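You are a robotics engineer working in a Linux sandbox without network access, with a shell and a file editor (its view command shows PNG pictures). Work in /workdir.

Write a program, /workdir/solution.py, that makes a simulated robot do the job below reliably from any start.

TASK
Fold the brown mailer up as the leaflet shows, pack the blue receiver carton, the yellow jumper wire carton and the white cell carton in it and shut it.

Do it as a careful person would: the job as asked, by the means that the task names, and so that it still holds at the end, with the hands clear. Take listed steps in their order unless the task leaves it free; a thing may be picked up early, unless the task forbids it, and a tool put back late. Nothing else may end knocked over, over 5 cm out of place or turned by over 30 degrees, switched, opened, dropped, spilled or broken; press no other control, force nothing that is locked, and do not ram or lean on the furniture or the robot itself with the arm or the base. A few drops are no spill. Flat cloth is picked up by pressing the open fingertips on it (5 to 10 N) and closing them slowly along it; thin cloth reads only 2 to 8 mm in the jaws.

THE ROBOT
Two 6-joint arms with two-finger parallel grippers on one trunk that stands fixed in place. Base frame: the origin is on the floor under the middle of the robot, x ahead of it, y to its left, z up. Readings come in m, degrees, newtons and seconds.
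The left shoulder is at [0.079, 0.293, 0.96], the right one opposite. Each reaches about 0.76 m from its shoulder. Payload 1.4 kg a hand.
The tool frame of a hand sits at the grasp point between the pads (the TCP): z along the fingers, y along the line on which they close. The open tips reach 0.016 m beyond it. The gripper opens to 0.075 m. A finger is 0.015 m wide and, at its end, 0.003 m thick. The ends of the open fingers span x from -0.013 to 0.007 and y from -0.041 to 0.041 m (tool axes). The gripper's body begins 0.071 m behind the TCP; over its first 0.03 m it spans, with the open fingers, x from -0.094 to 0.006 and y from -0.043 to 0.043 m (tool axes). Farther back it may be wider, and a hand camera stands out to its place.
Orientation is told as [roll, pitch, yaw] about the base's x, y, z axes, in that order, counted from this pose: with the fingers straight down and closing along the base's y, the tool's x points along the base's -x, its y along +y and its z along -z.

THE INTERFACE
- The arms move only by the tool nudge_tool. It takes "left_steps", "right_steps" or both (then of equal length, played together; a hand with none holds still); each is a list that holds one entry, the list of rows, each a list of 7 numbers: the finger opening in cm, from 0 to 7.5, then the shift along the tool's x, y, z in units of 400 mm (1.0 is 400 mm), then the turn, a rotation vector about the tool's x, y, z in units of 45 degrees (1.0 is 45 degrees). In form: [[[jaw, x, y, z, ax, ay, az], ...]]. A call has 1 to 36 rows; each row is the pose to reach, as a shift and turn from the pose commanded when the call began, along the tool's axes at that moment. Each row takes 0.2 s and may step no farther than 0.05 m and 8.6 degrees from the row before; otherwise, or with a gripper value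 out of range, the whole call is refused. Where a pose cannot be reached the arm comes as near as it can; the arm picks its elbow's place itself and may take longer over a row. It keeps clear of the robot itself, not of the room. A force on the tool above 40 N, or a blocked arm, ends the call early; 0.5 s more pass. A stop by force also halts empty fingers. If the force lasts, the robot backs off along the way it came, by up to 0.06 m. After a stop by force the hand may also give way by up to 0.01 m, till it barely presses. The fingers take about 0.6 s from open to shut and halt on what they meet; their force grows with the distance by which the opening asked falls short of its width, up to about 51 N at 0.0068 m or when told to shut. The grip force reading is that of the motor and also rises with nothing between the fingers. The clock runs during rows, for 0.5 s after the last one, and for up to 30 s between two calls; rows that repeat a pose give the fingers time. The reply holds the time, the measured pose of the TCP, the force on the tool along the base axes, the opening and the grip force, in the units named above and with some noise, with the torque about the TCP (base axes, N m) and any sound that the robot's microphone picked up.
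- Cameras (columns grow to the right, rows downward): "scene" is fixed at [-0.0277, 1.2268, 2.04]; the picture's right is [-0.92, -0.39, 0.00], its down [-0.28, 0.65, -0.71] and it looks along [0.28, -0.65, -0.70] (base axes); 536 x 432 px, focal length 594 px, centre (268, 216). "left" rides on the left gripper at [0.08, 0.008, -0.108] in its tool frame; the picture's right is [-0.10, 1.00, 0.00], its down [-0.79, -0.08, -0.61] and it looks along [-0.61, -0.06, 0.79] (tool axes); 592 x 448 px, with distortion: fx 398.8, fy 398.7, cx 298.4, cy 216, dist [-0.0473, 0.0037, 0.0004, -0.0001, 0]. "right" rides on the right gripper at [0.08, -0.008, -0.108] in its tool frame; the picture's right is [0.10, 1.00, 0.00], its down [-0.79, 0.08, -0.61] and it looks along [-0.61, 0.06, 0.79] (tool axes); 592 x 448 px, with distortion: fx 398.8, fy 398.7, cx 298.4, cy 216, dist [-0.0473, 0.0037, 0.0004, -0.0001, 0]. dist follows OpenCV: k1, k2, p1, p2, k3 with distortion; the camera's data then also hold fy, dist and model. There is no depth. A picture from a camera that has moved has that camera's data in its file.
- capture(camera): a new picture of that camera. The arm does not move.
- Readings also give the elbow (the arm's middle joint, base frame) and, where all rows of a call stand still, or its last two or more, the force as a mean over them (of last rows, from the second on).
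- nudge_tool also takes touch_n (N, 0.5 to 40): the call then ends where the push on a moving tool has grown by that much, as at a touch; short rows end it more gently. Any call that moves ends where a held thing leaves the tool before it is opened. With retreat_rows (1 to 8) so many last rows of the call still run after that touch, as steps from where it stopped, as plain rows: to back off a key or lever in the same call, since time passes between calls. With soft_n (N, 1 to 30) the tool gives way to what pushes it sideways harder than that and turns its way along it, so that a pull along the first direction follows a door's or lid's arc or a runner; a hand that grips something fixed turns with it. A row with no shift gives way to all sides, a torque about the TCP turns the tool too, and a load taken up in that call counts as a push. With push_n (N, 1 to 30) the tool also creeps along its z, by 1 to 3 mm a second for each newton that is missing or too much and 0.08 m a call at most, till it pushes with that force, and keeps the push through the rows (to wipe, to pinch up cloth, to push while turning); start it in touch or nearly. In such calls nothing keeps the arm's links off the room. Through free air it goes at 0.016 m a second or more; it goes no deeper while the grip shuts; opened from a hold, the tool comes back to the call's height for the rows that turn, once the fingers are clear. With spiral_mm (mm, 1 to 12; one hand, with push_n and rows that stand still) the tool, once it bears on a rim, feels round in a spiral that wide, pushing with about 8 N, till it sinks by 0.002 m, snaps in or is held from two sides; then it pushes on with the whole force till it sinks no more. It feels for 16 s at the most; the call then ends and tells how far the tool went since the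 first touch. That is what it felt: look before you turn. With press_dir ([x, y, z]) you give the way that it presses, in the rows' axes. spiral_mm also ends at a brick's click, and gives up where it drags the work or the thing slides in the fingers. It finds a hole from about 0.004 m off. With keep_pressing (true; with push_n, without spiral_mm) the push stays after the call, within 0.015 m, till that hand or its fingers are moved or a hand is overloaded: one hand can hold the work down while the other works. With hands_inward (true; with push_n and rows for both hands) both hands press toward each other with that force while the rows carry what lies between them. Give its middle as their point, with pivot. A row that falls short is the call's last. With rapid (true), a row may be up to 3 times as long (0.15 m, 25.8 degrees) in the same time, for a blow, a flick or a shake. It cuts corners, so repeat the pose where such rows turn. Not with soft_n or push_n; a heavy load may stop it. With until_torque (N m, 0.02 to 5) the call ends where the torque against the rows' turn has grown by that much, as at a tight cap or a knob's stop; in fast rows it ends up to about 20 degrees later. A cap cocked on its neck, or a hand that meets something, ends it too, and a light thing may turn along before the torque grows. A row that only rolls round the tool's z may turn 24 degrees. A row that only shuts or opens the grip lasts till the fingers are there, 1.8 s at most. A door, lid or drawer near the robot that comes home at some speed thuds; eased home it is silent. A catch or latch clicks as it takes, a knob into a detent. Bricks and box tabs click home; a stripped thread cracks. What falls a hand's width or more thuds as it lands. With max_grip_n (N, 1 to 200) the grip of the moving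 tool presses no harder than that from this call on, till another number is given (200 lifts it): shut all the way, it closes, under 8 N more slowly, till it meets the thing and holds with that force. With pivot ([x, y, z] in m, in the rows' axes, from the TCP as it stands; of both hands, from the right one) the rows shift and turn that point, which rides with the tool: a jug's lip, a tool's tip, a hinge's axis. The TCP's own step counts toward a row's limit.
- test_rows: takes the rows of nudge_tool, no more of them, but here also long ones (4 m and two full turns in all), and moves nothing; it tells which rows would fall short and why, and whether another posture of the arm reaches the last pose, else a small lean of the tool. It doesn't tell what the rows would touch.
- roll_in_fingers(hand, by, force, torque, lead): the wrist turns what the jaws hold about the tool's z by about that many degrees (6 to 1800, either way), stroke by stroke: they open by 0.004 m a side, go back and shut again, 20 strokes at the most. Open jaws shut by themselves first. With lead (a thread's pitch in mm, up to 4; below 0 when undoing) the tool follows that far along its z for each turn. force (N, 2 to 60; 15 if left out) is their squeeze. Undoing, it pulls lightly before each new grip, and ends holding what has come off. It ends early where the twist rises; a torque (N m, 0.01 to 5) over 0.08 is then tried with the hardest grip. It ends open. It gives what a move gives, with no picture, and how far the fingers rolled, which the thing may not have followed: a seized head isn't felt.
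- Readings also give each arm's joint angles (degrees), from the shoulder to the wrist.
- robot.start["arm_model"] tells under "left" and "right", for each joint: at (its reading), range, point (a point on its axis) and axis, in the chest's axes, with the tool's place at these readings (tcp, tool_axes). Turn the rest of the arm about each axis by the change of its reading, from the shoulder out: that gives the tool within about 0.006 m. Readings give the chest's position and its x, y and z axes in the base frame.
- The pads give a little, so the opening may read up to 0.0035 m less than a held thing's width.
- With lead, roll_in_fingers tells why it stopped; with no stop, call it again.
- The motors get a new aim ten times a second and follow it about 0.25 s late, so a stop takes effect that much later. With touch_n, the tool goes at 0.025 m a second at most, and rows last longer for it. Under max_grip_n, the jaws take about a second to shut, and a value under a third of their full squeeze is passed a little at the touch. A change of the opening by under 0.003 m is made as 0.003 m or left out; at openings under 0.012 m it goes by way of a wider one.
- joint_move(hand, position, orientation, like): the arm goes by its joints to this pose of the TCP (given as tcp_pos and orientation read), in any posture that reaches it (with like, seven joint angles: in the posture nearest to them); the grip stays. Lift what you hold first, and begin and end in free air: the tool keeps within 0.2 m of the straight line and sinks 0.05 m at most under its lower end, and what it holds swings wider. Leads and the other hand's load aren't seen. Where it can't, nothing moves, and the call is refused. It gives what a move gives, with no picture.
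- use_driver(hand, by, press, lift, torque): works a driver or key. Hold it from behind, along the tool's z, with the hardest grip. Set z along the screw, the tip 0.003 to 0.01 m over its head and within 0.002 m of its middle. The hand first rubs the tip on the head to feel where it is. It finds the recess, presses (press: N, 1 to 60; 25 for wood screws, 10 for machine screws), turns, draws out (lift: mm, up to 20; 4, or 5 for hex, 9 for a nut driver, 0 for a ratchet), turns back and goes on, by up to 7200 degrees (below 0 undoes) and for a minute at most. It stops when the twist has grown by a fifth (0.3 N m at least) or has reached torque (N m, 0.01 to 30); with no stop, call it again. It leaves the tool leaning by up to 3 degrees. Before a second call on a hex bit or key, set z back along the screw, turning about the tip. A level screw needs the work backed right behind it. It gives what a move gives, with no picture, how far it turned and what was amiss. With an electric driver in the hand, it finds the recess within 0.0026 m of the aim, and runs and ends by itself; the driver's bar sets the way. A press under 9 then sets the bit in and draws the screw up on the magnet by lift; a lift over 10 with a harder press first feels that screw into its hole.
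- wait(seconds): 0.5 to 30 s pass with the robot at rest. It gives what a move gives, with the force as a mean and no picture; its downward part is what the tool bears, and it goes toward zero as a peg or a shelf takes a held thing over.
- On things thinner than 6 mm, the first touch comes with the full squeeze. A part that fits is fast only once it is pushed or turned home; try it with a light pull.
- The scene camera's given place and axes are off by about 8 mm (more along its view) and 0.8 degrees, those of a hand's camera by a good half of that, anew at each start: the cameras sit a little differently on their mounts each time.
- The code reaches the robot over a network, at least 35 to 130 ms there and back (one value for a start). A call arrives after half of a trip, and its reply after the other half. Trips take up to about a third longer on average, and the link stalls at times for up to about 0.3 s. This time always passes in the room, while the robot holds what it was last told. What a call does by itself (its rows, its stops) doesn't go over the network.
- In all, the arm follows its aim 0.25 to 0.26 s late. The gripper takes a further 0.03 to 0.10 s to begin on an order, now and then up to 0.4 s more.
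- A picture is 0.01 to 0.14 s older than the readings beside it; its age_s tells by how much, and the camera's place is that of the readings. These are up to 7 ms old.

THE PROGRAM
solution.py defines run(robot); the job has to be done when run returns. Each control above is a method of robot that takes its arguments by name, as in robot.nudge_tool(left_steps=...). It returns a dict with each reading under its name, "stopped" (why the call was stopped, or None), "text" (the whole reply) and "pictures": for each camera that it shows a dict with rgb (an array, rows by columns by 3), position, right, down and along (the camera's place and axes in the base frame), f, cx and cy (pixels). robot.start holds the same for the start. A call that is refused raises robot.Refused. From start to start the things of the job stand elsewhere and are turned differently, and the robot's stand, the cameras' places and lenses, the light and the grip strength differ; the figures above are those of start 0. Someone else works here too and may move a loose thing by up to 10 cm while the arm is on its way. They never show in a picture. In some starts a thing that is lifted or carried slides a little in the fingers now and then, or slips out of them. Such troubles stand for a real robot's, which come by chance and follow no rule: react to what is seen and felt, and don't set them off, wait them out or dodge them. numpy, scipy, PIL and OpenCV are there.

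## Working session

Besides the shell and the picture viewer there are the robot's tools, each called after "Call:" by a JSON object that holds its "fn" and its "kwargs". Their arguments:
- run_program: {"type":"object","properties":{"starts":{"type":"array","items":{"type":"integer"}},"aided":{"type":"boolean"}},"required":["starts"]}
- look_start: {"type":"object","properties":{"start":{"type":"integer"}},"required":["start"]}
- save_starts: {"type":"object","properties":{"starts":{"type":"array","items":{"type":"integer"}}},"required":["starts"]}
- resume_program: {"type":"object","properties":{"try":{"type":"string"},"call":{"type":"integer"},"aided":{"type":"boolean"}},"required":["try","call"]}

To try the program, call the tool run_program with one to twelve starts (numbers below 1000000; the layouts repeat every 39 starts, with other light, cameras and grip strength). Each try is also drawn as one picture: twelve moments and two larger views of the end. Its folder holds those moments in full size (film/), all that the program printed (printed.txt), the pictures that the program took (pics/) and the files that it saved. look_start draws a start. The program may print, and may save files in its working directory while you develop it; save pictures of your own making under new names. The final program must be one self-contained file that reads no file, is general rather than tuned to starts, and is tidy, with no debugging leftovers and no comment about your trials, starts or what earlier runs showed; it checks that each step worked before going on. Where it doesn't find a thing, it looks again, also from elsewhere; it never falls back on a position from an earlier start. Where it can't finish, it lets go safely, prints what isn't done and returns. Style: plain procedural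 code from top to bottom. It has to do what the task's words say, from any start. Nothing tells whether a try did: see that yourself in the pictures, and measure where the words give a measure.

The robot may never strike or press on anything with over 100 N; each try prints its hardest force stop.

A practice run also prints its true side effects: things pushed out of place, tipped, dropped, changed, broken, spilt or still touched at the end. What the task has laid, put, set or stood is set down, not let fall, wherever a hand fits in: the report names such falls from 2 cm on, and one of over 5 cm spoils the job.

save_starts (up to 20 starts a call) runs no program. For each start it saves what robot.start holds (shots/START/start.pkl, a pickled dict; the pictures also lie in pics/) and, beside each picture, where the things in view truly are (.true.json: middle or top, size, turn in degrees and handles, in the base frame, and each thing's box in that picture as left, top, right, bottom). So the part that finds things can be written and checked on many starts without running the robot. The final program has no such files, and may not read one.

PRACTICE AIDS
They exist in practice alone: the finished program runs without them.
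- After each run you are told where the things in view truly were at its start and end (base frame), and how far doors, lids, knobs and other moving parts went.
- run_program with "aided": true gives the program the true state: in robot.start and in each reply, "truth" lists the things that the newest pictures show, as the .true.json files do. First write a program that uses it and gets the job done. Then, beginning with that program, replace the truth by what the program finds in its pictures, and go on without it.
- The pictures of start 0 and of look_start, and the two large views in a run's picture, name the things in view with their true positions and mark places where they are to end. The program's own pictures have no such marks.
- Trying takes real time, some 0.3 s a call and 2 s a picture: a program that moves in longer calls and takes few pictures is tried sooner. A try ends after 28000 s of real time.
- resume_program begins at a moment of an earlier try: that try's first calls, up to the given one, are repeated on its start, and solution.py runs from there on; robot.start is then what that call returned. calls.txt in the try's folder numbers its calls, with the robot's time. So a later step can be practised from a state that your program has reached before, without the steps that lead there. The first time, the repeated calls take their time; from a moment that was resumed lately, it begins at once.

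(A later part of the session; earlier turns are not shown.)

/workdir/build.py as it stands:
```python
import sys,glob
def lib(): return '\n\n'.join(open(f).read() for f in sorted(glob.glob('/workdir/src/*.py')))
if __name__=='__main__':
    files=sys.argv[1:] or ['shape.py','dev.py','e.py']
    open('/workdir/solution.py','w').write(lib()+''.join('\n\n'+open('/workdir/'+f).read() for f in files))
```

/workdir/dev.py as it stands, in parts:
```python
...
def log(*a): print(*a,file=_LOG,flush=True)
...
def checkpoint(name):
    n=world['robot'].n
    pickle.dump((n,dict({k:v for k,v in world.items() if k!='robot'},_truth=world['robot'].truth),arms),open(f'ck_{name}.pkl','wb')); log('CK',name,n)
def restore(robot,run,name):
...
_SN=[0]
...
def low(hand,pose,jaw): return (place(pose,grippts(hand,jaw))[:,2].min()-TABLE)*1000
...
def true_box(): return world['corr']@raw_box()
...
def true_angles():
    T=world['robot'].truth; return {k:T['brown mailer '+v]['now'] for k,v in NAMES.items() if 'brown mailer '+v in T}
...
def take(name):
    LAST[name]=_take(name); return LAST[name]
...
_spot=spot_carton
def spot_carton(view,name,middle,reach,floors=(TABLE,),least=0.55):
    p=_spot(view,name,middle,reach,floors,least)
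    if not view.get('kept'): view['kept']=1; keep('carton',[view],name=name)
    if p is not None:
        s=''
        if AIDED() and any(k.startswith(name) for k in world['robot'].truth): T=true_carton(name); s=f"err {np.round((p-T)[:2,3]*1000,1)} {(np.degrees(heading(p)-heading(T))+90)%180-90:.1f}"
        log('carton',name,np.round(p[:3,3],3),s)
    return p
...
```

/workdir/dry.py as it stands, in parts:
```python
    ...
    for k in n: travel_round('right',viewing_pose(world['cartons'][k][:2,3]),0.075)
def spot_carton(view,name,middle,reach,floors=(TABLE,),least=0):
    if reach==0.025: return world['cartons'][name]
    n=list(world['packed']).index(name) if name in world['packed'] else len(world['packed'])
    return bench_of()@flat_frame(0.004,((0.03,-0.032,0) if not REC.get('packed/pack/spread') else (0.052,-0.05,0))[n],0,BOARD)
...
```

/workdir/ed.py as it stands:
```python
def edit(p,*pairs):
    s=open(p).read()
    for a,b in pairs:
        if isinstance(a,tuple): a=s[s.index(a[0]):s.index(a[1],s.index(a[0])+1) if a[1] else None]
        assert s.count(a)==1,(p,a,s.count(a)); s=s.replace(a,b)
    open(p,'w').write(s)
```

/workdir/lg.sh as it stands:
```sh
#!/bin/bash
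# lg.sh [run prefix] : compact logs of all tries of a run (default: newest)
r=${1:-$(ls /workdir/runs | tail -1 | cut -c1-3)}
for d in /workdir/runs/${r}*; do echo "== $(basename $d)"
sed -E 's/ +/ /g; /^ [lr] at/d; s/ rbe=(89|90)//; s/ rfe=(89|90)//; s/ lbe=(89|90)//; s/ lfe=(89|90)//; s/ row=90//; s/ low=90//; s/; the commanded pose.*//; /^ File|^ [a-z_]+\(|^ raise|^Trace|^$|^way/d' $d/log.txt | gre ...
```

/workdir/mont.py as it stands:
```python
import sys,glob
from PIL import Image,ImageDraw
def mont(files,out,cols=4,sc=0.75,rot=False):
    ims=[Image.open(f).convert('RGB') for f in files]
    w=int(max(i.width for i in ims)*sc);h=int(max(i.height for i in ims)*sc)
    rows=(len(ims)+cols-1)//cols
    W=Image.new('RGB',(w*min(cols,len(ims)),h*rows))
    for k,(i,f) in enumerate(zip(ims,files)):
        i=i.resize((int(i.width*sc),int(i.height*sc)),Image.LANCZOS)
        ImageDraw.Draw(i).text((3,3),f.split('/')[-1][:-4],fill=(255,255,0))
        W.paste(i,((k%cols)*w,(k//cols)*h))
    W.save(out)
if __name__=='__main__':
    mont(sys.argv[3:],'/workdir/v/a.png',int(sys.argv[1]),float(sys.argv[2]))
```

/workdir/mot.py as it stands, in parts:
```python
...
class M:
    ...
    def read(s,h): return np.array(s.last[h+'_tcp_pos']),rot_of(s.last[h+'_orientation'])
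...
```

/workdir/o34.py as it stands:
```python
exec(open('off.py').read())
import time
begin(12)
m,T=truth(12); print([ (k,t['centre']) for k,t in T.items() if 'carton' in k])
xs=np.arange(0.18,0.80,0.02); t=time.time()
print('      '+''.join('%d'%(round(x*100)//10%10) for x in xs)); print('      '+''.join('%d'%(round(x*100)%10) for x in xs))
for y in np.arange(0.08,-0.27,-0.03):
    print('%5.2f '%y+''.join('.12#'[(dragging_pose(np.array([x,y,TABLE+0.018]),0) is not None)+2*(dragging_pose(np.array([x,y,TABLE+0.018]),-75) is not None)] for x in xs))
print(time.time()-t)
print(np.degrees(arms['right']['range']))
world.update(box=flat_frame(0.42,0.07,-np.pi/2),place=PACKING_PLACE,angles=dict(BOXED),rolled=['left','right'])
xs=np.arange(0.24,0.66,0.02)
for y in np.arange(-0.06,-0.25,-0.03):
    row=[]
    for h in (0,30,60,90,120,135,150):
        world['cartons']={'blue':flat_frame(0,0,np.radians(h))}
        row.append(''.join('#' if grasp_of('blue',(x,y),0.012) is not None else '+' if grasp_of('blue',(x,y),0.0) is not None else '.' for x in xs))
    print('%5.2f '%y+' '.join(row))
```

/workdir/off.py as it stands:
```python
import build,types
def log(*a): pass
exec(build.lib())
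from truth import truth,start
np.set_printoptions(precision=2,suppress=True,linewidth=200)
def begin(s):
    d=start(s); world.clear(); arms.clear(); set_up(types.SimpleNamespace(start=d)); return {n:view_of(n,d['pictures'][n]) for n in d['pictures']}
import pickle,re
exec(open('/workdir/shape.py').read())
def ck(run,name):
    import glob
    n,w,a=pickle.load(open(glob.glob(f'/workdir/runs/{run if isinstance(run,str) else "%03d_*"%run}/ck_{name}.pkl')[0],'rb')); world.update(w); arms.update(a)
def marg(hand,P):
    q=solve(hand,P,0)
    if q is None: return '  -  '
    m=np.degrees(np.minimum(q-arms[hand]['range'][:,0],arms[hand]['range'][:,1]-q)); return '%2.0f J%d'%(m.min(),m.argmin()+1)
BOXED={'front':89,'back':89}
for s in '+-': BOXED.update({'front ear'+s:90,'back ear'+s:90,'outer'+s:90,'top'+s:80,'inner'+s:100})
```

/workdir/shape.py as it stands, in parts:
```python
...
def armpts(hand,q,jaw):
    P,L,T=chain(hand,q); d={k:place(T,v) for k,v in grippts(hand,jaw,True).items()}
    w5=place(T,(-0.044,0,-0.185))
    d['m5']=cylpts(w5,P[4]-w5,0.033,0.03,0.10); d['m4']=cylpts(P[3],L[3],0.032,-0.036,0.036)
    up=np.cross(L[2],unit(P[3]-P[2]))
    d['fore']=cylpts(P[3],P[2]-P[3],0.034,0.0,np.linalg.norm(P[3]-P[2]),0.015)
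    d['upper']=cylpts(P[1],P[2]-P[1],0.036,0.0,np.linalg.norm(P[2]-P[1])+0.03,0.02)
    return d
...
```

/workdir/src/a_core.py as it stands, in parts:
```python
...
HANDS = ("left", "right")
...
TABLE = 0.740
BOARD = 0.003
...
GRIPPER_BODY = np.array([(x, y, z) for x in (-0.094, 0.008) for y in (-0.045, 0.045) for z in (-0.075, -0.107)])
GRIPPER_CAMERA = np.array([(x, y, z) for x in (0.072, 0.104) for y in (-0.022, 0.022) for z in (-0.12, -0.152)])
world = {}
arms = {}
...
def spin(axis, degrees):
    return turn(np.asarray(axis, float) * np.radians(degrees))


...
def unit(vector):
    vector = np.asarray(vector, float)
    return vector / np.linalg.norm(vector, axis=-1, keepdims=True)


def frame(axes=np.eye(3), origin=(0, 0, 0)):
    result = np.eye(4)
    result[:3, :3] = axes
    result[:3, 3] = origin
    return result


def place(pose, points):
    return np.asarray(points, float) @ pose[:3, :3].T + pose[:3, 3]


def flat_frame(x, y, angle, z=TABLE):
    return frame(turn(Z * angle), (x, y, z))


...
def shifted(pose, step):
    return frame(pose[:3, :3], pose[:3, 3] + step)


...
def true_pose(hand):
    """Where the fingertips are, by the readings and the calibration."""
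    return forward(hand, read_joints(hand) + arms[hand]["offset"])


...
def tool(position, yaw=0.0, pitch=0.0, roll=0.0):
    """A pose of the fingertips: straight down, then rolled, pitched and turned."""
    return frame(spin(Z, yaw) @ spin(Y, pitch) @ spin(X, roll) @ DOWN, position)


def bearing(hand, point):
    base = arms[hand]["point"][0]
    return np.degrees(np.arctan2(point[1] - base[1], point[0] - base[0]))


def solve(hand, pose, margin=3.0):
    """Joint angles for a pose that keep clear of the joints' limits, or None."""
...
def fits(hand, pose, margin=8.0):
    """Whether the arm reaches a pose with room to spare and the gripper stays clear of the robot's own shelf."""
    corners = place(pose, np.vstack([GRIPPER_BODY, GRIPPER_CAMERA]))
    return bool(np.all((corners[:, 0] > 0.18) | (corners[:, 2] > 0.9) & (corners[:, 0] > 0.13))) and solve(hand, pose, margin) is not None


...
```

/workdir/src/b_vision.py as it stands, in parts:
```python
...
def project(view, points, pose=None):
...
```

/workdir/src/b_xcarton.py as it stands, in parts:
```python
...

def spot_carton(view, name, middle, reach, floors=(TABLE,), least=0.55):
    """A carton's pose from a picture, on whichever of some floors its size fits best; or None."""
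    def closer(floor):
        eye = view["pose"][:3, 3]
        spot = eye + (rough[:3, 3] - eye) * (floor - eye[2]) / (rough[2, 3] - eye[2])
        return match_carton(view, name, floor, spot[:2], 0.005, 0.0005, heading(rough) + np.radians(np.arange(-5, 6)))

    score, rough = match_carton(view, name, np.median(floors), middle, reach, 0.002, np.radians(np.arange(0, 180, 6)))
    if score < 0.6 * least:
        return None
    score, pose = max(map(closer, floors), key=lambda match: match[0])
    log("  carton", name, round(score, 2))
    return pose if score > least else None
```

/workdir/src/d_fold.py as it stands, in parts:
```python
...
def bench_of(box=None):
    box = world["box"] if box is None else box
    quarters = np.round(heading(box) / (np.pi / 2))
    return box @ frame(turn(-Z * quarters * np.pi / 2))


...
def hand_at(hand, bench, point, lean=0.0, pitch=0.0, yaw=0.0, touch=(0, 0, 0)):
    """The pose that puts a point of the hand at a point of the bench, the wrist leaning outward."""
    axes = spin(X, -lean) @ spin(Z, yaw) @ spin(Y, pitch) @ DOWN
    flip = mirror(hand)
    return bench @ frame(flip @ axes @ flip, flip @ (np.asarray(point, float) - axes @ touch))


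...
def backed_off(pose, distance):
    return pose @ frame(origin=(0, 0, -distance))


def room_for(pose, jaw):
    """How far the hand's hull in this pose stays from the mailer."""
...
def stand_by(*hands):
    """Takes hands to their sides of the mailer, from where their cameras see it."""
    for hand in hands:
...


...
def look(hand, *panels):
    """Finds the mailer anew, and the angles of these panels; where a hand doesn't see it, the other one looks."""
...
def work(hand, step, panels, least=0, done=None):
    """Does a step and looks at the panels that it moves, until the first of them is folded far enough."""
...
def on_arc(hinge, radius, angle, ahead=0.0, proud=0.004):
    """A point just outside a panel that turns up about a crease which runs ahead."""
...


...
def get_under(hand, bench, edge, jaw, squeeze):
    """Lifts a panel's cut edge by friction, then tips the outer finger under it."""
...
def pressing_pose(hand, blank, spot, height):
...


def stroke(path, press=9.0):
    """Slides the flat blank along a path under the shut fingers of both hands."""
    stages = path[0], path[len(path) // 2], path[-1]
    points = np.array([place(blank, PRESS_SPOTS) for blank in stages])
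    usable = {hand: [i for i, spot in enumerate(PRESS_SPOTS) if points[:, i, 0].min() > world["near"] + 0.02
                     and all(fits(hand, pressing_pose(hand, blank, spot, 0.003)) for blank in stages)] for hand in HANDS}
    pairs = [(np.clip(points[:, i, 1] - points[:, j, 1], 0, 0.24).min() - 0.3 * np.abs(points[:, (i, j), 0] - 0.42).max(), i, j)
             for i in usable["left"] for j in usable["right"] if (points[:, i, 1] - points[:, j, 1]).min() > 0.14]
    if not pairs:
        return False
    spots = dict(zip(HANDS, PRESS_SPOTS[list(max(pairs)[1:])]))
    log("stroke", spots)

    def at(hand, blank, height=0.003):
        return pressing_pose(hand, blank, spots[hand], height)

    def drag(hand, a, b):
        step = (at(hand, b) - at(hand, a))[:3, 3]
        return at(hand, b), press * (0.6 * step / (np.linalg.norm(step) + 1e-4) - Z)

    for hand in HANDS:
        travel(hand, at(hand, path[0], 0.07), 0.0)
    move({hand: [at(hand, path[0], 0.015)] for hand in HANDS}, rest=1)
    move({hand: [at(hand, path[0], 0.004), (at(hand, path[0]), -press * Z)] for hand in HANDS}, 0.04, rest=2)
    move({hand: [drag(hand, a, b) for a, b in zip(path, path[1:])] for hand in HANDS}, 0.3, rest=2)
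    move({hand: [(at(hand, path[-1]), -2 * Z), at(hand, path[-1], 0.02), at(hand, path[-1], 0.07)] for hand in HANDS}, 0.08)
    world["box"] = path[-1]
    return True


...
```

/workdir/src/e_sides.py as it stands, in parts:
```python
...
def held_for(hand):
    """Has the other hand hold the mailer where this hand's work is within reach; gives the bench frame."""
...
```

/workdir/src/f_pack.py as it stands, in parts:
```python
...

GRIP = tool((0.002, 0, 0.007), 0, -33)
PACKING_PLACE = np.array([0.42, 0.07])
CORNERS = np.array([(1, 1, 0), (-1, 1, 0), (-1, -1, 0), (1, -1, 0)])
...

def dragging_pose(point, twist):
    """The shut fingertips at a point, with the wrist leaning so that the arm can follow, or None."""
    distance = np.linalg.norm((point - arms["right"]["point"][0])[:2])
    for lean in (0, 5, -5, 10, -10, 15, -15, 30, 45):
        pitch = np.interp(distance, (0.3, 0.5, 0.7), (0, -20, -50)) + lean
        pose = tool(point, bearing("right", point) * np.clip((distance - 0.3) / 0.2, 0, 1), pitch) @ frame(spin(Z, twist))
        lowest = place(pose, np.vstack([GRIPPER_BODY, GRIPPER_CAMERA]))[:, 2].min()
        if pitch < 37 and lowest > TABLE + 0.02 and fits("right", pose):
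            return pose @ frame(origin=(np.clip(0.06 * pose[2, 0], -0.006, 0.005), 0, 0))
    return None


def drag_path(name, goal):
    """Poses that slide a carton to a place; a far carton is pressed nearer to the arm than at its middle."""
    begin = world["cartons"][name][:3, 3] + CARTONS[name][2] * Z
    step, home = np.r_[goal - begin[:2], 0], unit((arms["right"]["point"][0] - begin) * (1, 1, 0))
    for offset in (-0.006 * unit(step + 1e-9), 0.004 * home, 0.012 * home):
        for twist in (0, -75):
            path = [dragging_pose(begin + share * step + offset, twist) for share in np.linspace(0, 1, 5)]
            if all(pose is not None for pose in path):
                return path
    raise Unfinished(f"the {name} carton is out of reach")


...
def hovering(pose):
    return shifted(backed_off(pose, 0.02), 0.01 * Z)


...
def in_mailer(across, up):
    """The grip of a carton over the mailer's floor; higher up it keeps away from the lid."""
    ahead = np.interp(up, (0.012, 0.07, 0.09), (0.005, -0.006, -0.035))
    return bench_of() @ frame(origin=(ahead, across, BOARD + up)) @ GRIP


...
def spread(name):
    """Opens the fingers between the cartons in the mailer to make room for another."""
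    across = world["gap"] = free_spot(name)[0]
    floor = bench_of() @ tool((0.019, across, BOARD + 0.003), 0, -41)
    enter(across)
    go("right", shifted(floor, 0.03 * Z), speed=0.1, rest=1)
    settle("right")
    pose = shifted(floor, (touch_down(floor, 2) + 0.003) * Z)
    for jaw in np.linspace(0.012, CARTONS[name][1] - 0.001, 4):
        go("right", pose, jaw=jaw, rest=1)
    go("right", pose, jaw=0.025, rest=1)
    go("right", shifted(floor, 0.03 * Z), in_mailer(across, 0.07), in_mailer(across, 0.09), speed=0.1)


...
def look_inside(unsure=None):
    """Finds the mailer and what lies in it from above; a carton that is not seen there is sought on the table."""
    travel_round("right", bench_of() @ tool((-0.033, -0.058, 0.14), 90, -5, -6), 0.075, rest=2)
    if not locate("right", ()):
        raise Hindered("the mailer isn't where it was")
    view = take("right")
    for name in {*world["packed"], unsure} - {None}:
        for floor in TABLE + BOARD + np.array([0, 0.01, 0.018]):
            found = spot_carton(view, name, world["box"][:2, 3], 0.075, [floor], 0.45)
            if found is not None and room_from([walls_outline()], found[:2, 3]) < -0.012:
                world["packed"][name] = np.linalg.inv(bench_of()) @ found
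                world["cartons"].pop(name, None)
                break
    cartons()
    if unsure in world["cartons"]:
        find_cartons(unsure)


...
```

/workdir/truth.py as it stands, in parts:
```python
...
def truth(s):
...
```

```bash
cd /workdir && ls runs/102_start14/s*carton_r.png | tail -7; python3 mont.py 3 1 $(ls runs/102_start14/s*carton_r.png | tail -7 | sed -n '1,2p;7p')
```

```text
runs/102_start14/s050_carton_r.png
runs/102_start14/s052_carton_r.png
runs/102_start14/s053_carton_r.png
runs/102_start14/s054_carton_r.png
runs/102_start14/s056_carton_r.png
runs/102_start14/s057_carton_r.png
runs/102_start14/s060_carton_r.png
```

View /workdir/v/a.png

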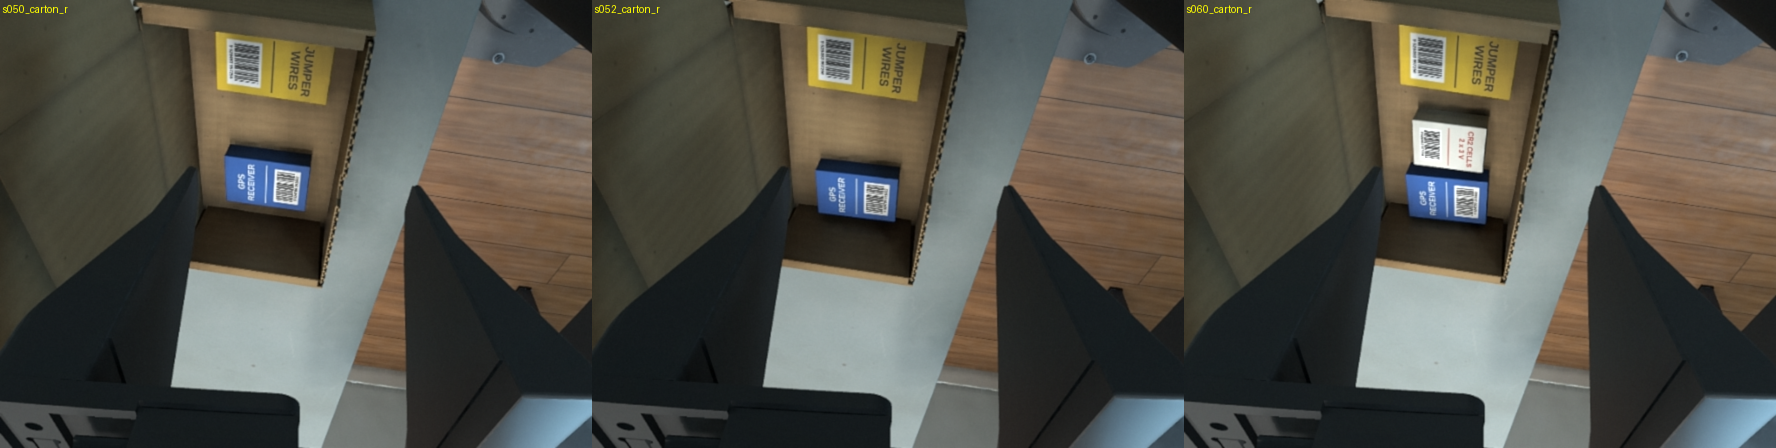

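```bash
cd /workdir && sed -n '/^plan/,$p' runs/102_start12/log.txt | grep -Ev '^  (fit|carton)|^look|^    (blue|yellow)' | cut -c1-170 | head -32; sed -n '585,600p' runs/102_start12/calls.txt | cut -c1-160; ls runs/102_start12/s*carton_r.png | tail -12
```

```text
plan [('white', array([ 0.5131, -0.1456]))]
drag white [ 0.7463 -0.0322  0.7592] [ 0.5183 -0.1382  0.7584]
ASTRAY right [ 0.5 -1.7  4.9 -4.1  0.2 -0.1]
carton white [ 0.752 -0.031  0.74 ] err [ 4.7 -0.8] -0.5
  ! 598 stopped in row 5 (right hand): the arm was blocked (hand on something outside); the commanded pose is now the measured one stopped in row 5 (right hand): the arm 
HINDERED pack stopped in row 5 (right hand): the arm was blocked (hand on something outside); the commanded pose is now the measured one
carton blue [0.419 0.126 0.743] err [-0.2  0.1] -0.5
carton yellow [0.417 0.021 0.743] err [-0.  -1.4] -0.5
plan [('white', array([ 0.5131, -0.1656]))]
drag white [ 0.7555 -0.0224  0.7593] [ 0.5183 -0.1579  0.7584]
carton white [ 0.769 -0.032  0.742] err [ 4.9 -3.7] -0.5
  ! 656 stopped in row 3 (right hand): the force on the tool passed its limit at 40 N (the readings are from after the stop); the commanded pose is now the measured one s
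HINDERED pack stopped in row 3 (right hand): the force on the tool passed its limit at 40 N (the readings are from after the stop); the commanded pose is now the measured
carton blue [0.419 0.127 0.743] err [-1.  -0.4] -1.5
carton yellow [0.417 0.021 0.743] err [-0.9 -1.4] -0.5
plan [('white', array([ 0.5131, -0.1656]))]
drag white [ 0.7563 -0.0303  0.7593] [ 0.5019 -0.1656  0.7583]
carton white [ 0.782 -0.03   0.744] err [ 1.7 -2.7] 0.5
  ! 714 stopped in row 5 (right hand): the force on the tool passed its limit at 40 N (the readings are from after the stop); the commanded pose is now the measured one s
HINDERED pack stopped in row 5 (right hand): the force on the tool passed its limit at 40 N (the readings are from after the stop); the commanded pose is now the measured
carton blue [0.418 0.127 0.743] err [-1.   0.1] -1.5
carton yellow [0.416 0.021 0.743] err [-0.9 -0.9] -0.5
plan [('white', array([ 0.5131, -0.1456]))]
Traceback (most recent call last):
  File "solution.py", line 2378, in stages
    globals()['stage_'+s](); checkpoint(s)
    ~~~~~~~~~~~~~~~~~~~~~^^
  File "solution.py", line 1953, in pack
    fetch(left)
    ~~~~~^^^^^^
  File "solution.py", line 1915, in fetch
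    if bring_near(name):
585 1265.9 s nudge_tool
586 1266.0 s capture
587 1266.1 s capture
588 1269.1 s nudge_tool
589 1274.5 s nudge_tool
590 1275.5 s joint_move
591 1276.8 s nudge_tool
592 1277.8 s nudge_tool
593 1279.8 s nudge_tool
594 1279.9 s capture
595 1282.3 s nudge_tool
596 1284.6 s nudge_tool
597 1286.0 s nudge_tool
598 1288.1 s nudge_tool
599 1288.9 s joint_move
600 1289.7 s joint_move
runs/102_start12/s035_carton_r.png
runs/102_start12/s038_carton_r.png
runs/102_start12/s039_carton_r.png
runs/102_start12/s042_carton_r.png
runs/102_start12/s044_carton_r.png
runs/102_start12/s046_carton_r.png
runs/102_start12/s048_carton_r.png
runs/102_start12/s052_carton_r.png
runs/102_start12/s054_carton_r.png
runs/102_start12/s058_carton_r.png
runs/102_start12/s060_carton_r.png
runs/102_start12/s064_carton_r.png
```

```bash
cd /workdir && cat > o36.py <<'EOF'
exec(open('off.py').read())
begin(12); arm=arms['right']; print(arm['point'],arm['axis'],np.degrees(arm['at']))
for P in ((0.742,-0.035),(0.742,-0.156)):
  for off in (0,0.012):
    p=np.array([*P,TABLE+0.018]); p=p+off*unit((arm['point'][0]-p)*(1,1,0))
    for twist in (-75,-90,-105,75,90,105):
        row=[]
        for pitch in (-50,-55,-60,-64,-68):
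            best=None
            for dy in (-12,-6,0,6,12):
                pose=tool(p,bearing('right',p)+dy,pitch)@frame(spin(Z,twist)); q=solve('right',pose,3)
                if q is not None and (best is None or q[2]>best[0][2]): best=(q,dy)
            if best is None: row.append('     -        '); continue
            q,dy=best; d=armpts('right',q,0); low=min((v[:,2].min()-TABLE,k) for k,v in d.items() if k[0]!='f' or k=='fore')
            row.append('E%2.0f y%3d %2.0f%-4s'%(np.degrees(q[2]),dy,low[0]*1000,low[1]))
        print(P,off,'%4d'%twist,' | '.join(row))
EOF
python3 o36.py
```

```text
[[ 0.06 -0.3   0.92]
 [ 0.08 -0.29  0.96]
 [ 0.17 -0.27  1.21]
 [ 0.42 -0.2   1.19]
 [ 0.45 -0.19  1.12]
 [ 0.42 -0.2   1.08]] [[ 0.    0.    1.  ]
 [-0.26  0.96  0.  ]
 [-0.26  0.96  0.  ]
 [-0.26  0.96  0.  ]
 [-0.96 -0.26 -0.01]
 [ 0.01  0.01 -1.  ]] [15.24 21.4  85.82 72.26 89.4  14.7 ]
(0.742, -0.035) 0  -75      -         | E38 y 12 30body | E47 y 12 22body | E52 y 12 15body | E55 y 12  9body
(0.742, -0.035) 0  -90 E30 y 12 38body | E43 y 12 30body | E51 y 12 22body | E54 y 12 16body | E57 y 12  9body
(0.742, -0.035) 0 -105 E38 y 12 21body | E47 y 12 12body | E53 y 12  2body | E56 y 12 -5body | E57 y 12 -12body
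(0.742, -0.035) 0   75      -         | E38 y-12 30body | E47 y-12 22body | E52 y-12 15body | E55 y-12  9body
(0.742, -0.035) 0   90 E30 y-12 38body | E43 y-12 30body | E51 y-12 22body | E54 y-12 16body | E57 y-12  9body
(0.742, -0.035) 0  105 E38 y-12 21body | E47 y-12 12body | E53 y-12  2body | E56 y-12 -5body | E57 y-12 -12body
(0.742, -0.035) 0.012  -75 E37 y 12 38body | E48 y 12 30body | E56 y 12 22body | E59 y 12 15body | E62 y 12  9body
(0.742, -0.035) 0.012  -90 E43 y 12 38body | E52 y 12 30body | E58 y 12 22body | E61 y 12 16body | E63 y 12  9body
(0.742, -0.035) 0.012 -105 E48 y 12 21body | E56 y 12 12body | E60 y 12  2body | E63 y 12 -5body | E64 y 12 -12body
(0.742, -0.035) 0.012   75 E37 y-12 38body | E48 y-12 30body | E55 y-12 22body | E59 y-12 15body | E62 y-12  9body
(0.742, -0.035) 0.012   90 E43 y-12 38body | E52 y-12 30body | E58 y-12 22body | E61 y-12 16body | E63 y-12  9body
(0.742, -0.035) 0.012  105 E48 y-12 21body | E56 y-12 12body | E60 y-12  2body | E63 y-12 -5body | E64 y-12 -12body
(0.742, -0.156) 0  -75 E55 y 12 38body | E62 y 12 30body | E68 y 12 22body | E71 y 12 15body | E73 y 12  9body
(0.742, -0.156) 0  -90 E59 y 12 38body | E65 y 12 30body | E70 y 12 22body | E72 y 12 16body | E74 y 12  9body
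(0.742, -0.156) 0 -105 E62 y 12 21body | E68 y 12 12body | E72 y 12  2body | E73 y 12 -5body | E74 y 12 -12body
(0.742, -0.156) 0   75 E55 y-12 38body | E62 y-12 30body | E68 y-12 22body | E71 y-12 15body | E73 y-12  9body
(0.742, -0.156) 0   90 E59 y-12 38body | E65 y-12 30body | E70 y-12 22body | E72 y-12 16body | E74 y-12  9body
(0.742, -0.156) 0  105 E62 y-12 21body | E68 y-12 12body | E71 y-12  2body | E73 y-12 -5body | E74 y-12 -12body
(0.742, -0.156) 0.012  -75 E62 y 12 38body | E68 y 12 30body | E73 y 12 22body | E76 y 12 15body | E78 y 12  9body
(0.742, -0.156) 0.012  -90 E65 y 12 38body | E71 y 12 30body | E75 y 12 22body | E77 y 12 16body | E79 y 12  9body
(0.742, -0.156) 0.012 -105 E69 y 12 21body | E73 y 12 12body | E77 y 12  2body | E78 y 12 -5body | E79 y 12 -12body
(0.742, -0.156) 0.012   75 E62 y-12 38body | E68 y-12 30body | E73 y-12 22body | E76 y-12 15body | E78 y-12  9body
(0.742, -0.156) 0.012   90 E65 y-12 38body | E71 y-12 30body | E75 y-12 22body | E77 y-12 16body | E79 y-12  9body
(0.742, -0.156) 0.012  105 E68 y-12 21body | E73 y-12 12body | E77 y-12  2body | E78 y-12 -5body | E79 y-12 -12body
```

```bash
cd /workdir && python3 - <<'EOF'
from ed import edit
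edit('src/f_pack.py',
(('def dragging_pose(','def drag_path'),'''def dragging_pose(point, twist):
    """The shut fingertips at a point, with the wrist leaning so that the elbow stays bent; or None."""
    distance = np.linalg.norm((point - arms["right"]["point"][0])[:2])
    yaw = (bearing("right", point) - twist / 6) * np.clip((distance - 0.3) / 0.2, 0, 1)
    for lean in (0, 5, -5, 10, -10, 15, -15, 30, 45):
        pitch = np.interp(distance, (0.3, 0.5, 0.7), (0, -20, -55)) + lean
        pose = tool(point, yaw, pitch) @ frame(spin(Z, twist))
        lowest = place(pose, np.vstack([GRIPPER_BODY, GRIPPER_CAMERA]))[:, 2].min()
        if pitch < 37 and lowest > TABLE + 0.014 and fits("right", pose) and solve("right", pose)[2] > np.radians(42):
            return pose @ frame(origin=(np.clip(0.06 * pose[2, 0], -0.006, 0.005), 0, 0))
    return None


'''),
('for twist in (0, -75):','for twist in (0, -90):'),
('''    return shifted(backed_off(pose, 0.02), 0.01 * Z)''','''    return shifted(backed_off(pose, 0.02), (0.012 + 0.04 * abs(pose[2, 1])) * Z)'''),
('''    ahead = np.interp(up, (0.012, 0.07, 0.09), (0.005, -0.006, -0.035))
    return bench_of() @ frame(origin=(ahead, across, BOARD + up)) @ GRIP''','''    ahead = np.interp(up, (0.012, 0.07, 0.09), (0.006, -0.008, -0.035))
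    return bench_of() @ frame(origin=SHORTFALL + (ahead, across, BOARD + up)) @ GRIP'''),
('GRIP = tool((0.002, 0, 0.007), 0, -33)\n','GRIP = tool((-0.001, 0, 0.007), 0, -33)\nSHORTFALL = np.array([0.004, 0.003, 0.0])  # by which the soft arm misses a place on the mailer\'s floor\n'),
('tool((0.019, across, BOARD + 0.003), 0, -41)','tool(SHORTFALL + (0.019, across, BOARD + 0.003), 0, -41)'))
edit('src/d_fold.py',
('''                     and all(fits(hand, pressing_pose(hand, blank, spot, 0.003)) for blank in stages)] for hand in HANDS}''',
'''                     and all(fits(hand, pressing_pose(hand, blank, spot, height)) for blank in stages for height in (0.003, 0.07))]
              for hand in HANDS}'''))
EOF
sed -i 's/,-75) is/,-90) is/' o34.py; python3 o34.py | head -16; grep -B3 -A3 -m1 "HINDERED" runs/102_start31/log.txt | cut -c1-150; sed -n '/CK ears+/,$p' runs/102_start19/log.txt | cut -c1-150 | head -20; grep "CK ears+" runs/102_start{19,9}/log.txt
cat > o37.py <<'EOF'
exec(open('off.py').read())
begin(12)
world.update(box=flat_frame(0.42,0.07,-np.pi/2),place=PACKING_PLACE,angles=dict(BOXED),rolled=['left','right'])
for across in (-0.058,-0.04,-0.025,-0.01):
  for up in (0.14,0.16):
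    row=[]
    for pitch in (-5,0,5,10):
        P=bench_of()@tool((-0.033,across,up),90,pitch,-6); q=solve('right',P,0); C=P@arms['right']['mount']; c=place(np.linalg.inv(bench_of()),C[:3,3])
        v=dict(pose=C,lens=np.zeros(5),focal=np.array([399,399]),centre=np.array([298,216]))
        row.append('%s E%s room%2.0f cam%4.0f v%4.0f'%(marg('right',P),None if q is None else round(np.degrees(q[2])),room_for(P,0.075)*1000,c[1]*1000,project(v,place(bench_of(),(0,-0.09,0.065)))[1]))
    print(across,up,' | '.join(row))
EOF
python3 o37.py
```

```text
[('blue receiver carton', [0.471, -0.203, 0.748]), ('yellow jumper wire carton', [0.624, -0.142, 0.748]), ('white cell carton', [0.742, -0.035, 0.749])]
      12222233333444445555566666777778
      80246802468024680246802468024680
 0.08 .....1################2222......
 0.05 ..112##################2222.....
 0.02 .11#####################2222....
-0.01 .########################2222...
-0.04 .#########################222...
-0.07 .#########################2222..
-0.10 .##########################222..
-0.13 .##########################2222.
-0.16 .##########################2222.
-0.19 .###########################222.
-0.22 .###########################222.
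-0.25 .###########################2222
31.895704984664917
  fit 0.98
look r   err [-0.1  0.1] -0.2 moved [ 5. -3.]
stroke {'left': array([0.105, 0.175, 0.   ]), 'right': array([ 0.11 , -0.083,  0.   ])}
HINDERED place a pose was out of reach
  fit 0.98
look r   err [0.8 0.1] -0.4 moved [1. 0.]
stroke {'left': array([0.105, 0.175, 0.   ]), 'right': array([ 0.11 , -0.083,  0.   ])}
CK ears+ 243
    r at [ 59.4 -78.2  25.8] goal [ 61.5 -75.2  34.1] dq [ 1.2 -2.2  0.7  0.5 -0.6  0.8] F [7.6, 1.4, -5.2]
upright bw=92 fw=88 lfe=-1 rbe=94 rfe=91 | [0.437, 0.154, 0.742] -89.0 t0
  fit 0.91
look r  back=90/88 err [-0.1 -0.3] 0.1 moved [-1. -0.]
  fit 0.9
look r  outer+=-1/0 err [-0.  -0.5] 0.3 moved [ 0. -0.]
AGAIN lift_side
  fit 0.9
look r  outer+=-1/0 err [-0.2 -0.3] 0.6 moved [1. 0.]
AGAIN lift_side
  fit 0.91
look r  outer+=-1/0 err [ 0.1 -0.3] 0.5 moved [0. 0.]
AGAIN lift_side
  fit 0.91
look r  outer+=-1/0 err [ 0.3 -0.6] 0.6 moved [ 0. -1.]
AGAIN lift_side
Traceback (most recent call last):
  File "solution.py", line 2378, in stages
    globals()['stage_'+s](); checkpoint(s)
runs/102_start19/log.txt:CK ears+ 243
runs/102_start9/log.txt:CK ears+ 245
-0.058 0.14 24 J4 E66 room32 cam-149 v  17 | 17 J4 E58 room31 cam-138 v  31 |  9 J4 E48 room31 cam-127 v  44 |   -   ENone room31 cam-115 v  57
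-0.058 0.16 19 J4 E61 room32 cam-149 v   5 | 12 J4 E53 room32 cam-138 v  22 |  4 J4 E42 room32 cam-127 v  38 |   -   ENone room32 cam-115 v  54
-0.04 0.14 21 J4 E59 room32 cam-131 v -28 | 13 J4 E49 room31 cam-120 v -13 |  3 J4 E36 room31 cam-109 v   2 |   -   ENone room31 cam -97 v  18
-0.04 0.16 16 J4 E54 room32 cam-131 v -38 |  8 J4 E43 room32 cam-120 v -19 |   -   ENone room32 cam-109 v  -1 |   -   ENone room32 cam -97 v  17
-0.025 0.14 18 J4 E52 room32 cam-116 v -71 |  9 J4 E40 room31 cam-105 v -53 |   -   ENone room31 cam -94 v -36 |   -   ENone room31 cam -82 v -18
-0.025 0.16 13 J4 E47 room32 cam-116 v -77 |  2 J4 E31 room32 cam-105 v -56 |   -   ENone room32 cam -94 v -36 |   -   ENone room32 cam -82 v -16
-0.01 0.14 14 J4 E44 room32 cam-101 v-120 |  1 J4 E24 room31 cam -90 v -98 |   -   ENone room31 cam -79 v -78 |   -   ENone room31 cam -67 v -57
-0.01 0.16  8 J4 E37 room32 cam-101 v-122 |   -   ENone room32 cam -90 v -97 |   -   ENone room32 cam -79 v -74 |   -   ENone room32 cam -67 v -51
```

```bash
cd /workdir && python3 - <<'EOF'
from ed import edit
edit('src/f_pack.py',
('tool((-0.033, -0.058, 0.14), 90, -5, -6)','tool((-0.033, -0.052, 0.14), 90, 0, -6)'),
('''        for floor in TABLE + BOARD + np.array([0, 0.01, 0.018]):
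            found = spot_carton(view, name, world["box"][:2, 3], 0.075, [floor], 0.45)
''','''        for rise, swivel in ((0, 24), (0, 90), (0.01, 90), (0.018, 90)):
            found = spot_carton(view, name, world["box"][:2, 3], 0.075, [TABLE + BOARD + rise], 0.45, swivel)
'''))
edit('src/b_xcarton.py',
('''floors=(TABLE,), least=0.55):
    """A carton's pose from a picture, on whichever of some floors its size fits best; or None."""''','''floors=(TABLE,), least=0.55, swivel=90):
    """A carton's pose from a picture, turned by at most swivel, on whichever of some floors its size fits best; or None."""'''),
('np.radians(np.arange(0, 180, 6))','np.radians(np.arange(-swivel, swivel, 6))'))
edit('dev.py',('''floors=(TABLE,),least=0.55):
    p=_spot(view,name,middle,reach,floors,least)''','''floors=(TABLE,),least=0.55,swivel=90):
    p=_spot(view,name,middle,reach,floors,least,swivel)'''))
edit('dry.py',('floors=(TABLE,),least=0)','floors=(TABLE,),least=0,swivel=0)'))
EOF
cat > e.py <<'EOF'
@guarded
def run(robot):
    global go
    restore(robot,'102','ears+'); hand='right'
    work(hand, right_back_wall, ("back",), 81); checkpoint('up')
    _go=go
    def go(hand,*p,**k):
        _go(hand,*p,**k); take('scene'); v=take(hand); a=true_angles(); _SN[0]+=1; cv2.imwrite(f's{_SN[0]:03d}_go.png',v['rgb'][:,:,::-1])
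        B=np.linalg.inv(bench_of()); j=arms[hand]['jaw']; tip=lambda P: np.round(place(B@P,(-0.005,-j/2,0))*1000,1)
        log(_SN[0],tip(true_pose(hand)),tip(arms[hand]['goal']),[a.get(n+'+') for n in ('outer','top','inner')],np.round((true_box()-world['box'])[:2,3]*1000,1),world['reply']['right_contact_force'],world['reply']['right_grip_width'])
    get_under(hand, held_for(hand), 0.2203, 0.04, 7)
EOF
python3 build.py
```

```text
(no output)
```

Call:
{"fn": "resume_program", "kwargs": {"try": "102_start19", "call": 243, "aided": true}}

```text
start 19: the program ran to its end; ended at 730 s after 35 calls; force stops 0; side effects: spares box front is still touched; spares box right inner is still touched; picture: runs/103_start19/film.png
truly, at the start (base frame, m): brown mailer middle [0.426, 0.142, 0.741], turned -40.0 degrees; blue receiver carton middle [0.402, -0.057, 0.748], turned 145.0 degrees; brown mailer inside top [0.428, 0.145, 0.743], turned -40.0 degrees; yellow jumper wire carton middle [0.742, -0.156, 0.748], turned -54.0 degrees; white cell carton middle [0.551, -0.126, 0.749], turned 36.0 degrees; brown mailer left front ear middle [0.286, 0.149, 0.741], turned to -0.0 degrees (shut 90.0, open 0.0); brown mailer left outer wall middle [0.332, 0.221, 0.741], turned to -0.0 degrees (shut 90.0, open 0.0); brown mailer front wall middle [0.371, 0.077, 0.741], turned to 0.0 degrees (shut 90.0, open 0.0); brown mailer left wall top middle [0.305, 0.243, 0.741], turned to -0.0 degrees (shut 90.0, open 0.0); brown mailer left inner wall middle [0.279, 0.265, 0.741], turned to -0.0 degrees (shut 90.0, open 0.0); brown mailer left back ear middle [0.394, 0.278, 0.741], turned to 0.0 degrees (shut 90.0, open 0.0); brown mailer back wall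 middle [0.48, 0.208, 0.741], turned to -0.0 degrees (shut 90.0, open 0.0); brown mailer right front ear middle [0.457, 0.006, 0.741], turned to -0.0 degrees (shut 90.0, open 0.0); brown mailer right outer wall middle [0.519, 0.064, 0.741], turned to -0.0 degrees (shut 90.0, open 0.0); brown mailer left lid wing middle [0.456, 0.338, 0.741], turned to 0.0 degrees (shut 90.0, open 0.0); brown mailer right back ear middle [0.565, 0.135, 0.741], turned to 0.0 degrees (shut 90.0, open 0.0)
truly, at the end (base frame, m): brown mailer middle [0.438, 0.155, 0.742], turned -88.0 degrees; blue receiver carton middle [0.405, -0.151, 0.748], turned 133.0 degrees; brown mailer inside top [0.442, 0.155, 0.743], turned -88.0 degrees; yellow jumper wire carton middle [0.742, -0.156, 0.748], turned -54.0 degrees; white cell carton middle [0.551, -0.126, 0.749], turned 36.0 degrees; brown mailer right inner wall middle [0.443, -0.035, 0.76], turned to 4.3 degrees (shut 90.0, open 0.0); brown mailer left front ear middle [0.379, 0.265, 0.772], turned to -0.9 degrees (shut 90.0, open 0.0); brown mailer right wall top middle [0.442, -0.002, 0.751], turned to 4.6 degrees (shut 90.0, open 0.0); brown mailer front wall middle [0.383, 0.154, 0.773], turned to 87.6 degrees (shut 90.0, open 0.0); brown mailer left outer wall middle [0.435, 0.277, 0.742], turned to 0.1 degrees (shut 90.0, open 0.0); brown mailer right outer wall middle [0.441, 0.033, 0.746], turned to 7.6 degrees (shut 90.0, open 0.0); brown mailer left wall top middle [0.434, 0.312, 0.742], turned to -0.0 degrees (shut 90.0, open 0.0); brown mailer left back ear middle [0.495, 0.267, 0.771], turned to -11.2 degrees (shut 90.0, open 0.0); brown mailer right front ear middle [0.409, 0.067, 0.773], turned to 90.8 degrees (shut 90.0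, open 0.0); brown mailer right back ear middle [0.472, 0.07, 0.773], turned to 93.6 degrees (shut 90.0, open 0.0); brown mailer back wall middle [0.493, 0.156, 0.773], turned to 87.2 degrees (shut 90.0, open 0.0)
truly, parts that move: brown mailer left front ear turns from 90 (shut) to 0 (open) degrees: -0 at the start, -4.1 to -0 on the way, -0.9 at the end; brown mailer left outer wall turns from 90 (shut) to 0 (open) degrees: -0 at the start, -0.1 to 0.7 on the way, 0.1 at the end; brown mailer front wall turns from 90 (shut) to 0 (open) degrees: 0 at the start, 0 to 136.8 on the way, 87.6 at the end; brown mailer left wall top turns from 90 (shut) to 0 (open) degrees: -0 at the start, -0 to -0 on the way, -0 at the end; brown mailer left inner wall turns from 90 (shut) to 0 (open) degrees: -0 at the start, -0 to -0 on the way, -0 at the end; brown mailer left back ear turns from 90 (shut) to 0 (open) degrees: 0 at the start, -29.1 to 0 on the way, -11.2 at the end; brown mailer back wall turns from 90 (shut) to 0 (open) degrees: -0 at the start, -0 to 147.3 on the way, 87.2 at the end; brown mailer right front ear turns from 90 (shut) to 0 (open) degrees: -0 at the start, -4.1 to 152 on the way, 90.8 at the end
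```

```bash
cd /workdir && ./lg.sh; python3 mont.py 4 0.8 $(ls runs/103*/s*_go.png | tail -6)
```

```text
== 103_start19
restored 243 0.2
upright bw=92 fw=88 lfe=-1 rbe=94 rfe=91 | [0.437, 0.154, 0.742] -89.0 t0
 fit 0.91
look r back=90/88 err [-0.2 -0.1] 0.1 moved [-1. -0.]
CK up 256
3 [ -0.6 -232.1 61.8] [ 0. -230.3 60. ] [0.2, -0.0, -0.0] [0. 0.] [-9.4, -5.0, -0.4] 0.04
4 [ -2. -232.6 10.1] [ 0. -230.3 10. ] [0.2, -0.0, -0.0] [0. 0.] [-1.3, -0.8, 2.0] 0.04
5 [ 1.5 -227.4 -1.6] [ 0. -226.3 0. ] [0.2, -0.0, -0.0] [0.2 0. ] [-5.8, -3.1, 5.3] 0.04
6 [ 0.4 -217.8 1.5] [ 0. -220.3 0. ] [1.0, -0.0, -0.0] [0.2 0. ] [-7.6, -11.6, 1.2] 0.0406
7 [ 2.7 -216.4 15.5] [ 0. -219.3 18. ] [2.5, 4.2, 3.9] [0.2 0.6] [0.9, -6.2, -3.4] 0.0405
8 [ 5.4 -211. 16.3] [ 0. -206.3 16. ] [7.6, 4.6, 4.3] [1. 1.] [-5.3, -0.8, 2.9] 0.0401
```

View /workdir/v/a.png

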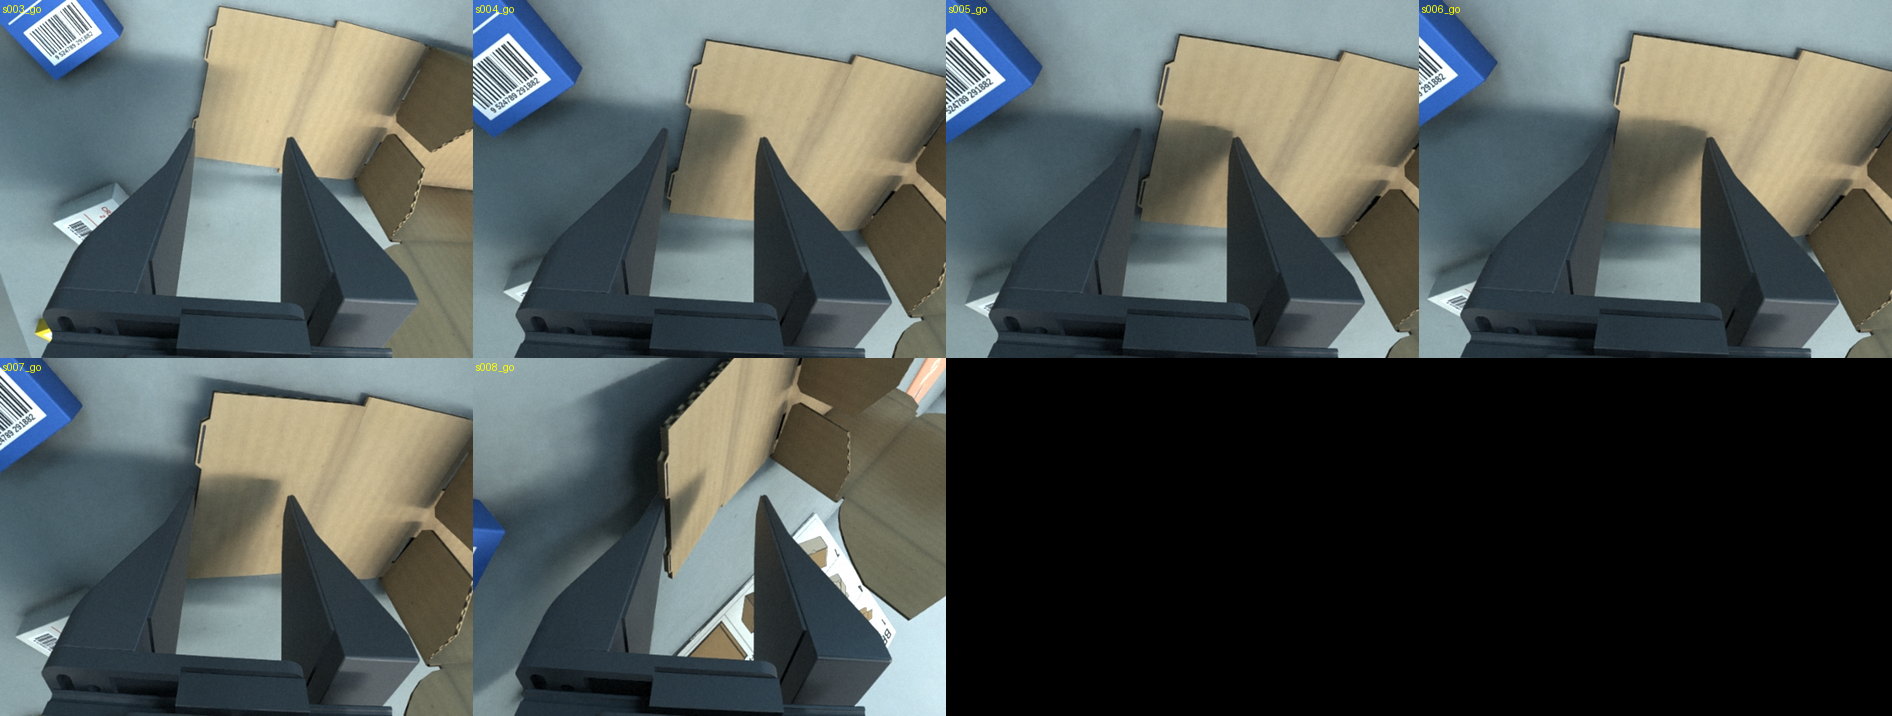

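```bash
cd /workdir && cat > e.py <<'EOF'
@guarded
def run(robot):
    restore(robot,'103','up'); hand='right'
    def see(t):
        take('scene'); v=take(hand); a=true_angles(); _SN[0]+=1; cv2.imwrite(f's{_SN[0]:03d}_go.png',v['rgb'][:,:,::-1])
        B=np.linalg.inv(bench_of()); j=arms[hand]['jaw']; tip=lambda P: np.round(place(B@P,(-0.005,-j/2,0))*1000,1)
        log(t,_SN[0],tip(true_pose(hand)),tip(arms[hand]['goal']),[a.get(n+'+') for n in ('outer','top','inner')],np.round((true_box()-world['box'])[:2,3]*1000,1),world['reply']['right_contact_force'])
    def lifted(angle, out=0.0):
        return hand_at(hand, bench, on_arc(0.0909, 0.116 + out, angle, 0, 0.0015), 48, -20, 0, (0, 0.02, 0))
    for k in range(4):
        bench=held_for(hand)
        get_under(hand, bench, 0.2203, 0.04, 7); see('under')
        go(hand, *[(lifted(a), across(hand, bench, a)) for a in (10,17)], speed=0.08, rest=1); see('17')
        go(hand,lifted(10),lifted(10,0.04),speed=0.08)
        stand_by(hand); look(hand,'outer+')
EOF
python3 build.py
```

```text
(no output)
```

Call:
{"fn": "resume_program", "kwargs": {"try": "103_start19", "call": 256, "aided": true}}

```text
start 19: the program ran to its end; ended at 817 s after 72 calls; force stops 0; side effects: spares box front is still touched; picture: runs/104_start19/film.png
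truly, at the start (base frame, m): brown mailer middle [0.426, 0.142, 0.741], turned -40.0 degrees; blue receiver carton middle [0.402, -0.057, 0.748], turned 145.0 degrees; brown mailer inside top [0.428, 0.145, 0.743], turned -40.0 degrees; yellow jumper wire carton middle [0.742, -0.156, 0.748], turned -54.0 degrees; white cell carton middle [0.551, -0.126, 0.749], turned 36.0 degrees; brown mailer left front ear middle [0.286, 0.149, 0.741], turned to -0.0 degrees (shut 90.0, open 0.0); brown mailer left outer wall middle [0.332, 0.221, 0.741], turned to -0.0 degrees (shut 90.0, open 0.0); brown mailer front wall middle [0.371, 0.077, 0.741], turned to 0.0 degrees (shut 90.0, open 0.0); brown mailer left wall top middle [0.305, 0.243, 0.741], turned to -0.0 degrees (shut 90.0, open 0.0); brown mailer left inner wall middle [0.279, 0.265, 0.741], turned to -0.0 degrees (shut 90.0, open 0.0); brown mailer left back ear middle [0.394, 0.278, 0.741], turned to 0.0 degrees (shut 90.0, open 0.0); brown mailer back wall middle [0.48, 0.208, 0.741], turned to -0.0 degrees (shut 90.0, open 0.0); brown mailer right front ear middle [0.457, 0.006, 0.741], turned to -0.0 degrees (shut 90.0, open 0.0); brown mailer right outer wall middle [0.519, 0.064, 0.741], turned to -0.0 degrees (shut 90.0, open 0.0); brown mailer left lid wing middle [0.456, 0.338, 0.741], turned to 0.0 degrees (shut 90.0, open 0.0); brown mailer right back ear middle [0.565, 0.135, 0.741], turned to 0.0 degrees (shut 90.0, open 0.0)
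truly, at the end (base frame, m): brown mailer middle [0.439, 0.155, 0.742], turned -88.0 degrees; blue receiver carton middle [0.405, -0.151, 0.748], turned 133.0 degrees; brown mailer inside top [0.443, 0.155, 0.743], turned -88.0 degrees; yellow jumper wire carton middle [0.742, -0.156, 0.748], turned -54.0 degrees; white cell carton middle [0.551, -0.126, 0.749], turned 36.0 degrees; brown mailer left front ear middle [0.38, 0.265, 0.772], turned to -0.9 degrees (shut 90.0, open 0.0); brown mailer front wall middle [0.384, 0.153, 0.773], turned to 87.5 degrees (shut 90.0, open 0.0); brown mailer left outer wall middle [0.435, 0.278, 0.742], turned to 0.1 degrees (shut 90.0, open 0.0); brown mailer left wall top middle [0.434, 0.313, 0.742], turned to -0.1 degrees (shut 90.0, open 0.0); brown mailer left back ear middle [0.496, 0.268, 0.771], turned to -11.3 degrees (shut 90.0, open 0.0); brown mailer back wall middle [0.495, 0.157, 0.773], turned to 86.5 degrees (shut 90.0, open 0.0); brown mailer left lid wing middle [0.497, 0.26, 0.857], turned to 0.0 degrees (shut 90.0, open 0.0); brown mailer left inner wall middle [0.433, 0.347, 0.742], turned to -0.0 degrees (shut 90.0, open 0.0); brown mailer lid middle [0.5, 0.157, 0.857], turned to -0.5 degrees (shut 90.0, open 0.0); brown mailer right front ear middle [0.41, 0.067, 0.773], turned to 90.8 degrees (shut 90.0, open 0.0); brown mailer right back ear middle [0.474, 0.07, 0.773], turned to 93.5 degrees (shut 90.0, open 0.0)
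truly, parts that move: brown mailer left front ear turns from 90 (shut) to 0 (open) degrees: -0 at the start, -1 to -0 on the way, -0.9 at the end; brown mailer left outer wall turns from 90 (shut) to 0 (open) degrees: -0 at the start, -0 to 0.1 on the way, 0.1 at the end; brown mailer front wall turns from 90 (shut) to 0 (open) degrees: 0 at the start, 0 to 87.9 on the way, 87.5 at the end; brown mailer left wall top turns from 90 (shut) to 0 (open) degrees: -0 at the start, -0.1 to -0 on the way, -0.1 at the end; brown mailer left inner wall turns from 90 (shut) to 0 (open) degrees: -0 at the start, -0 to -0 on the way, -0 at the end; brown mailer left back ear turns from 90 (shut) to 0 (open) degrees: 0 at the start, -11.3 to 0 on the way, -11.3 at the end; brown mailer back wall turns from 90 (shut) to 0 (open) degrees: -0 at the start, -0 to 92.5 on the way, 86.5 at the end; brown mailer right front ear turns from 90 (shut) to 0 (open) degrees: -0 at the start, -0 to 90.9 on the way, 90.8 at the end
```

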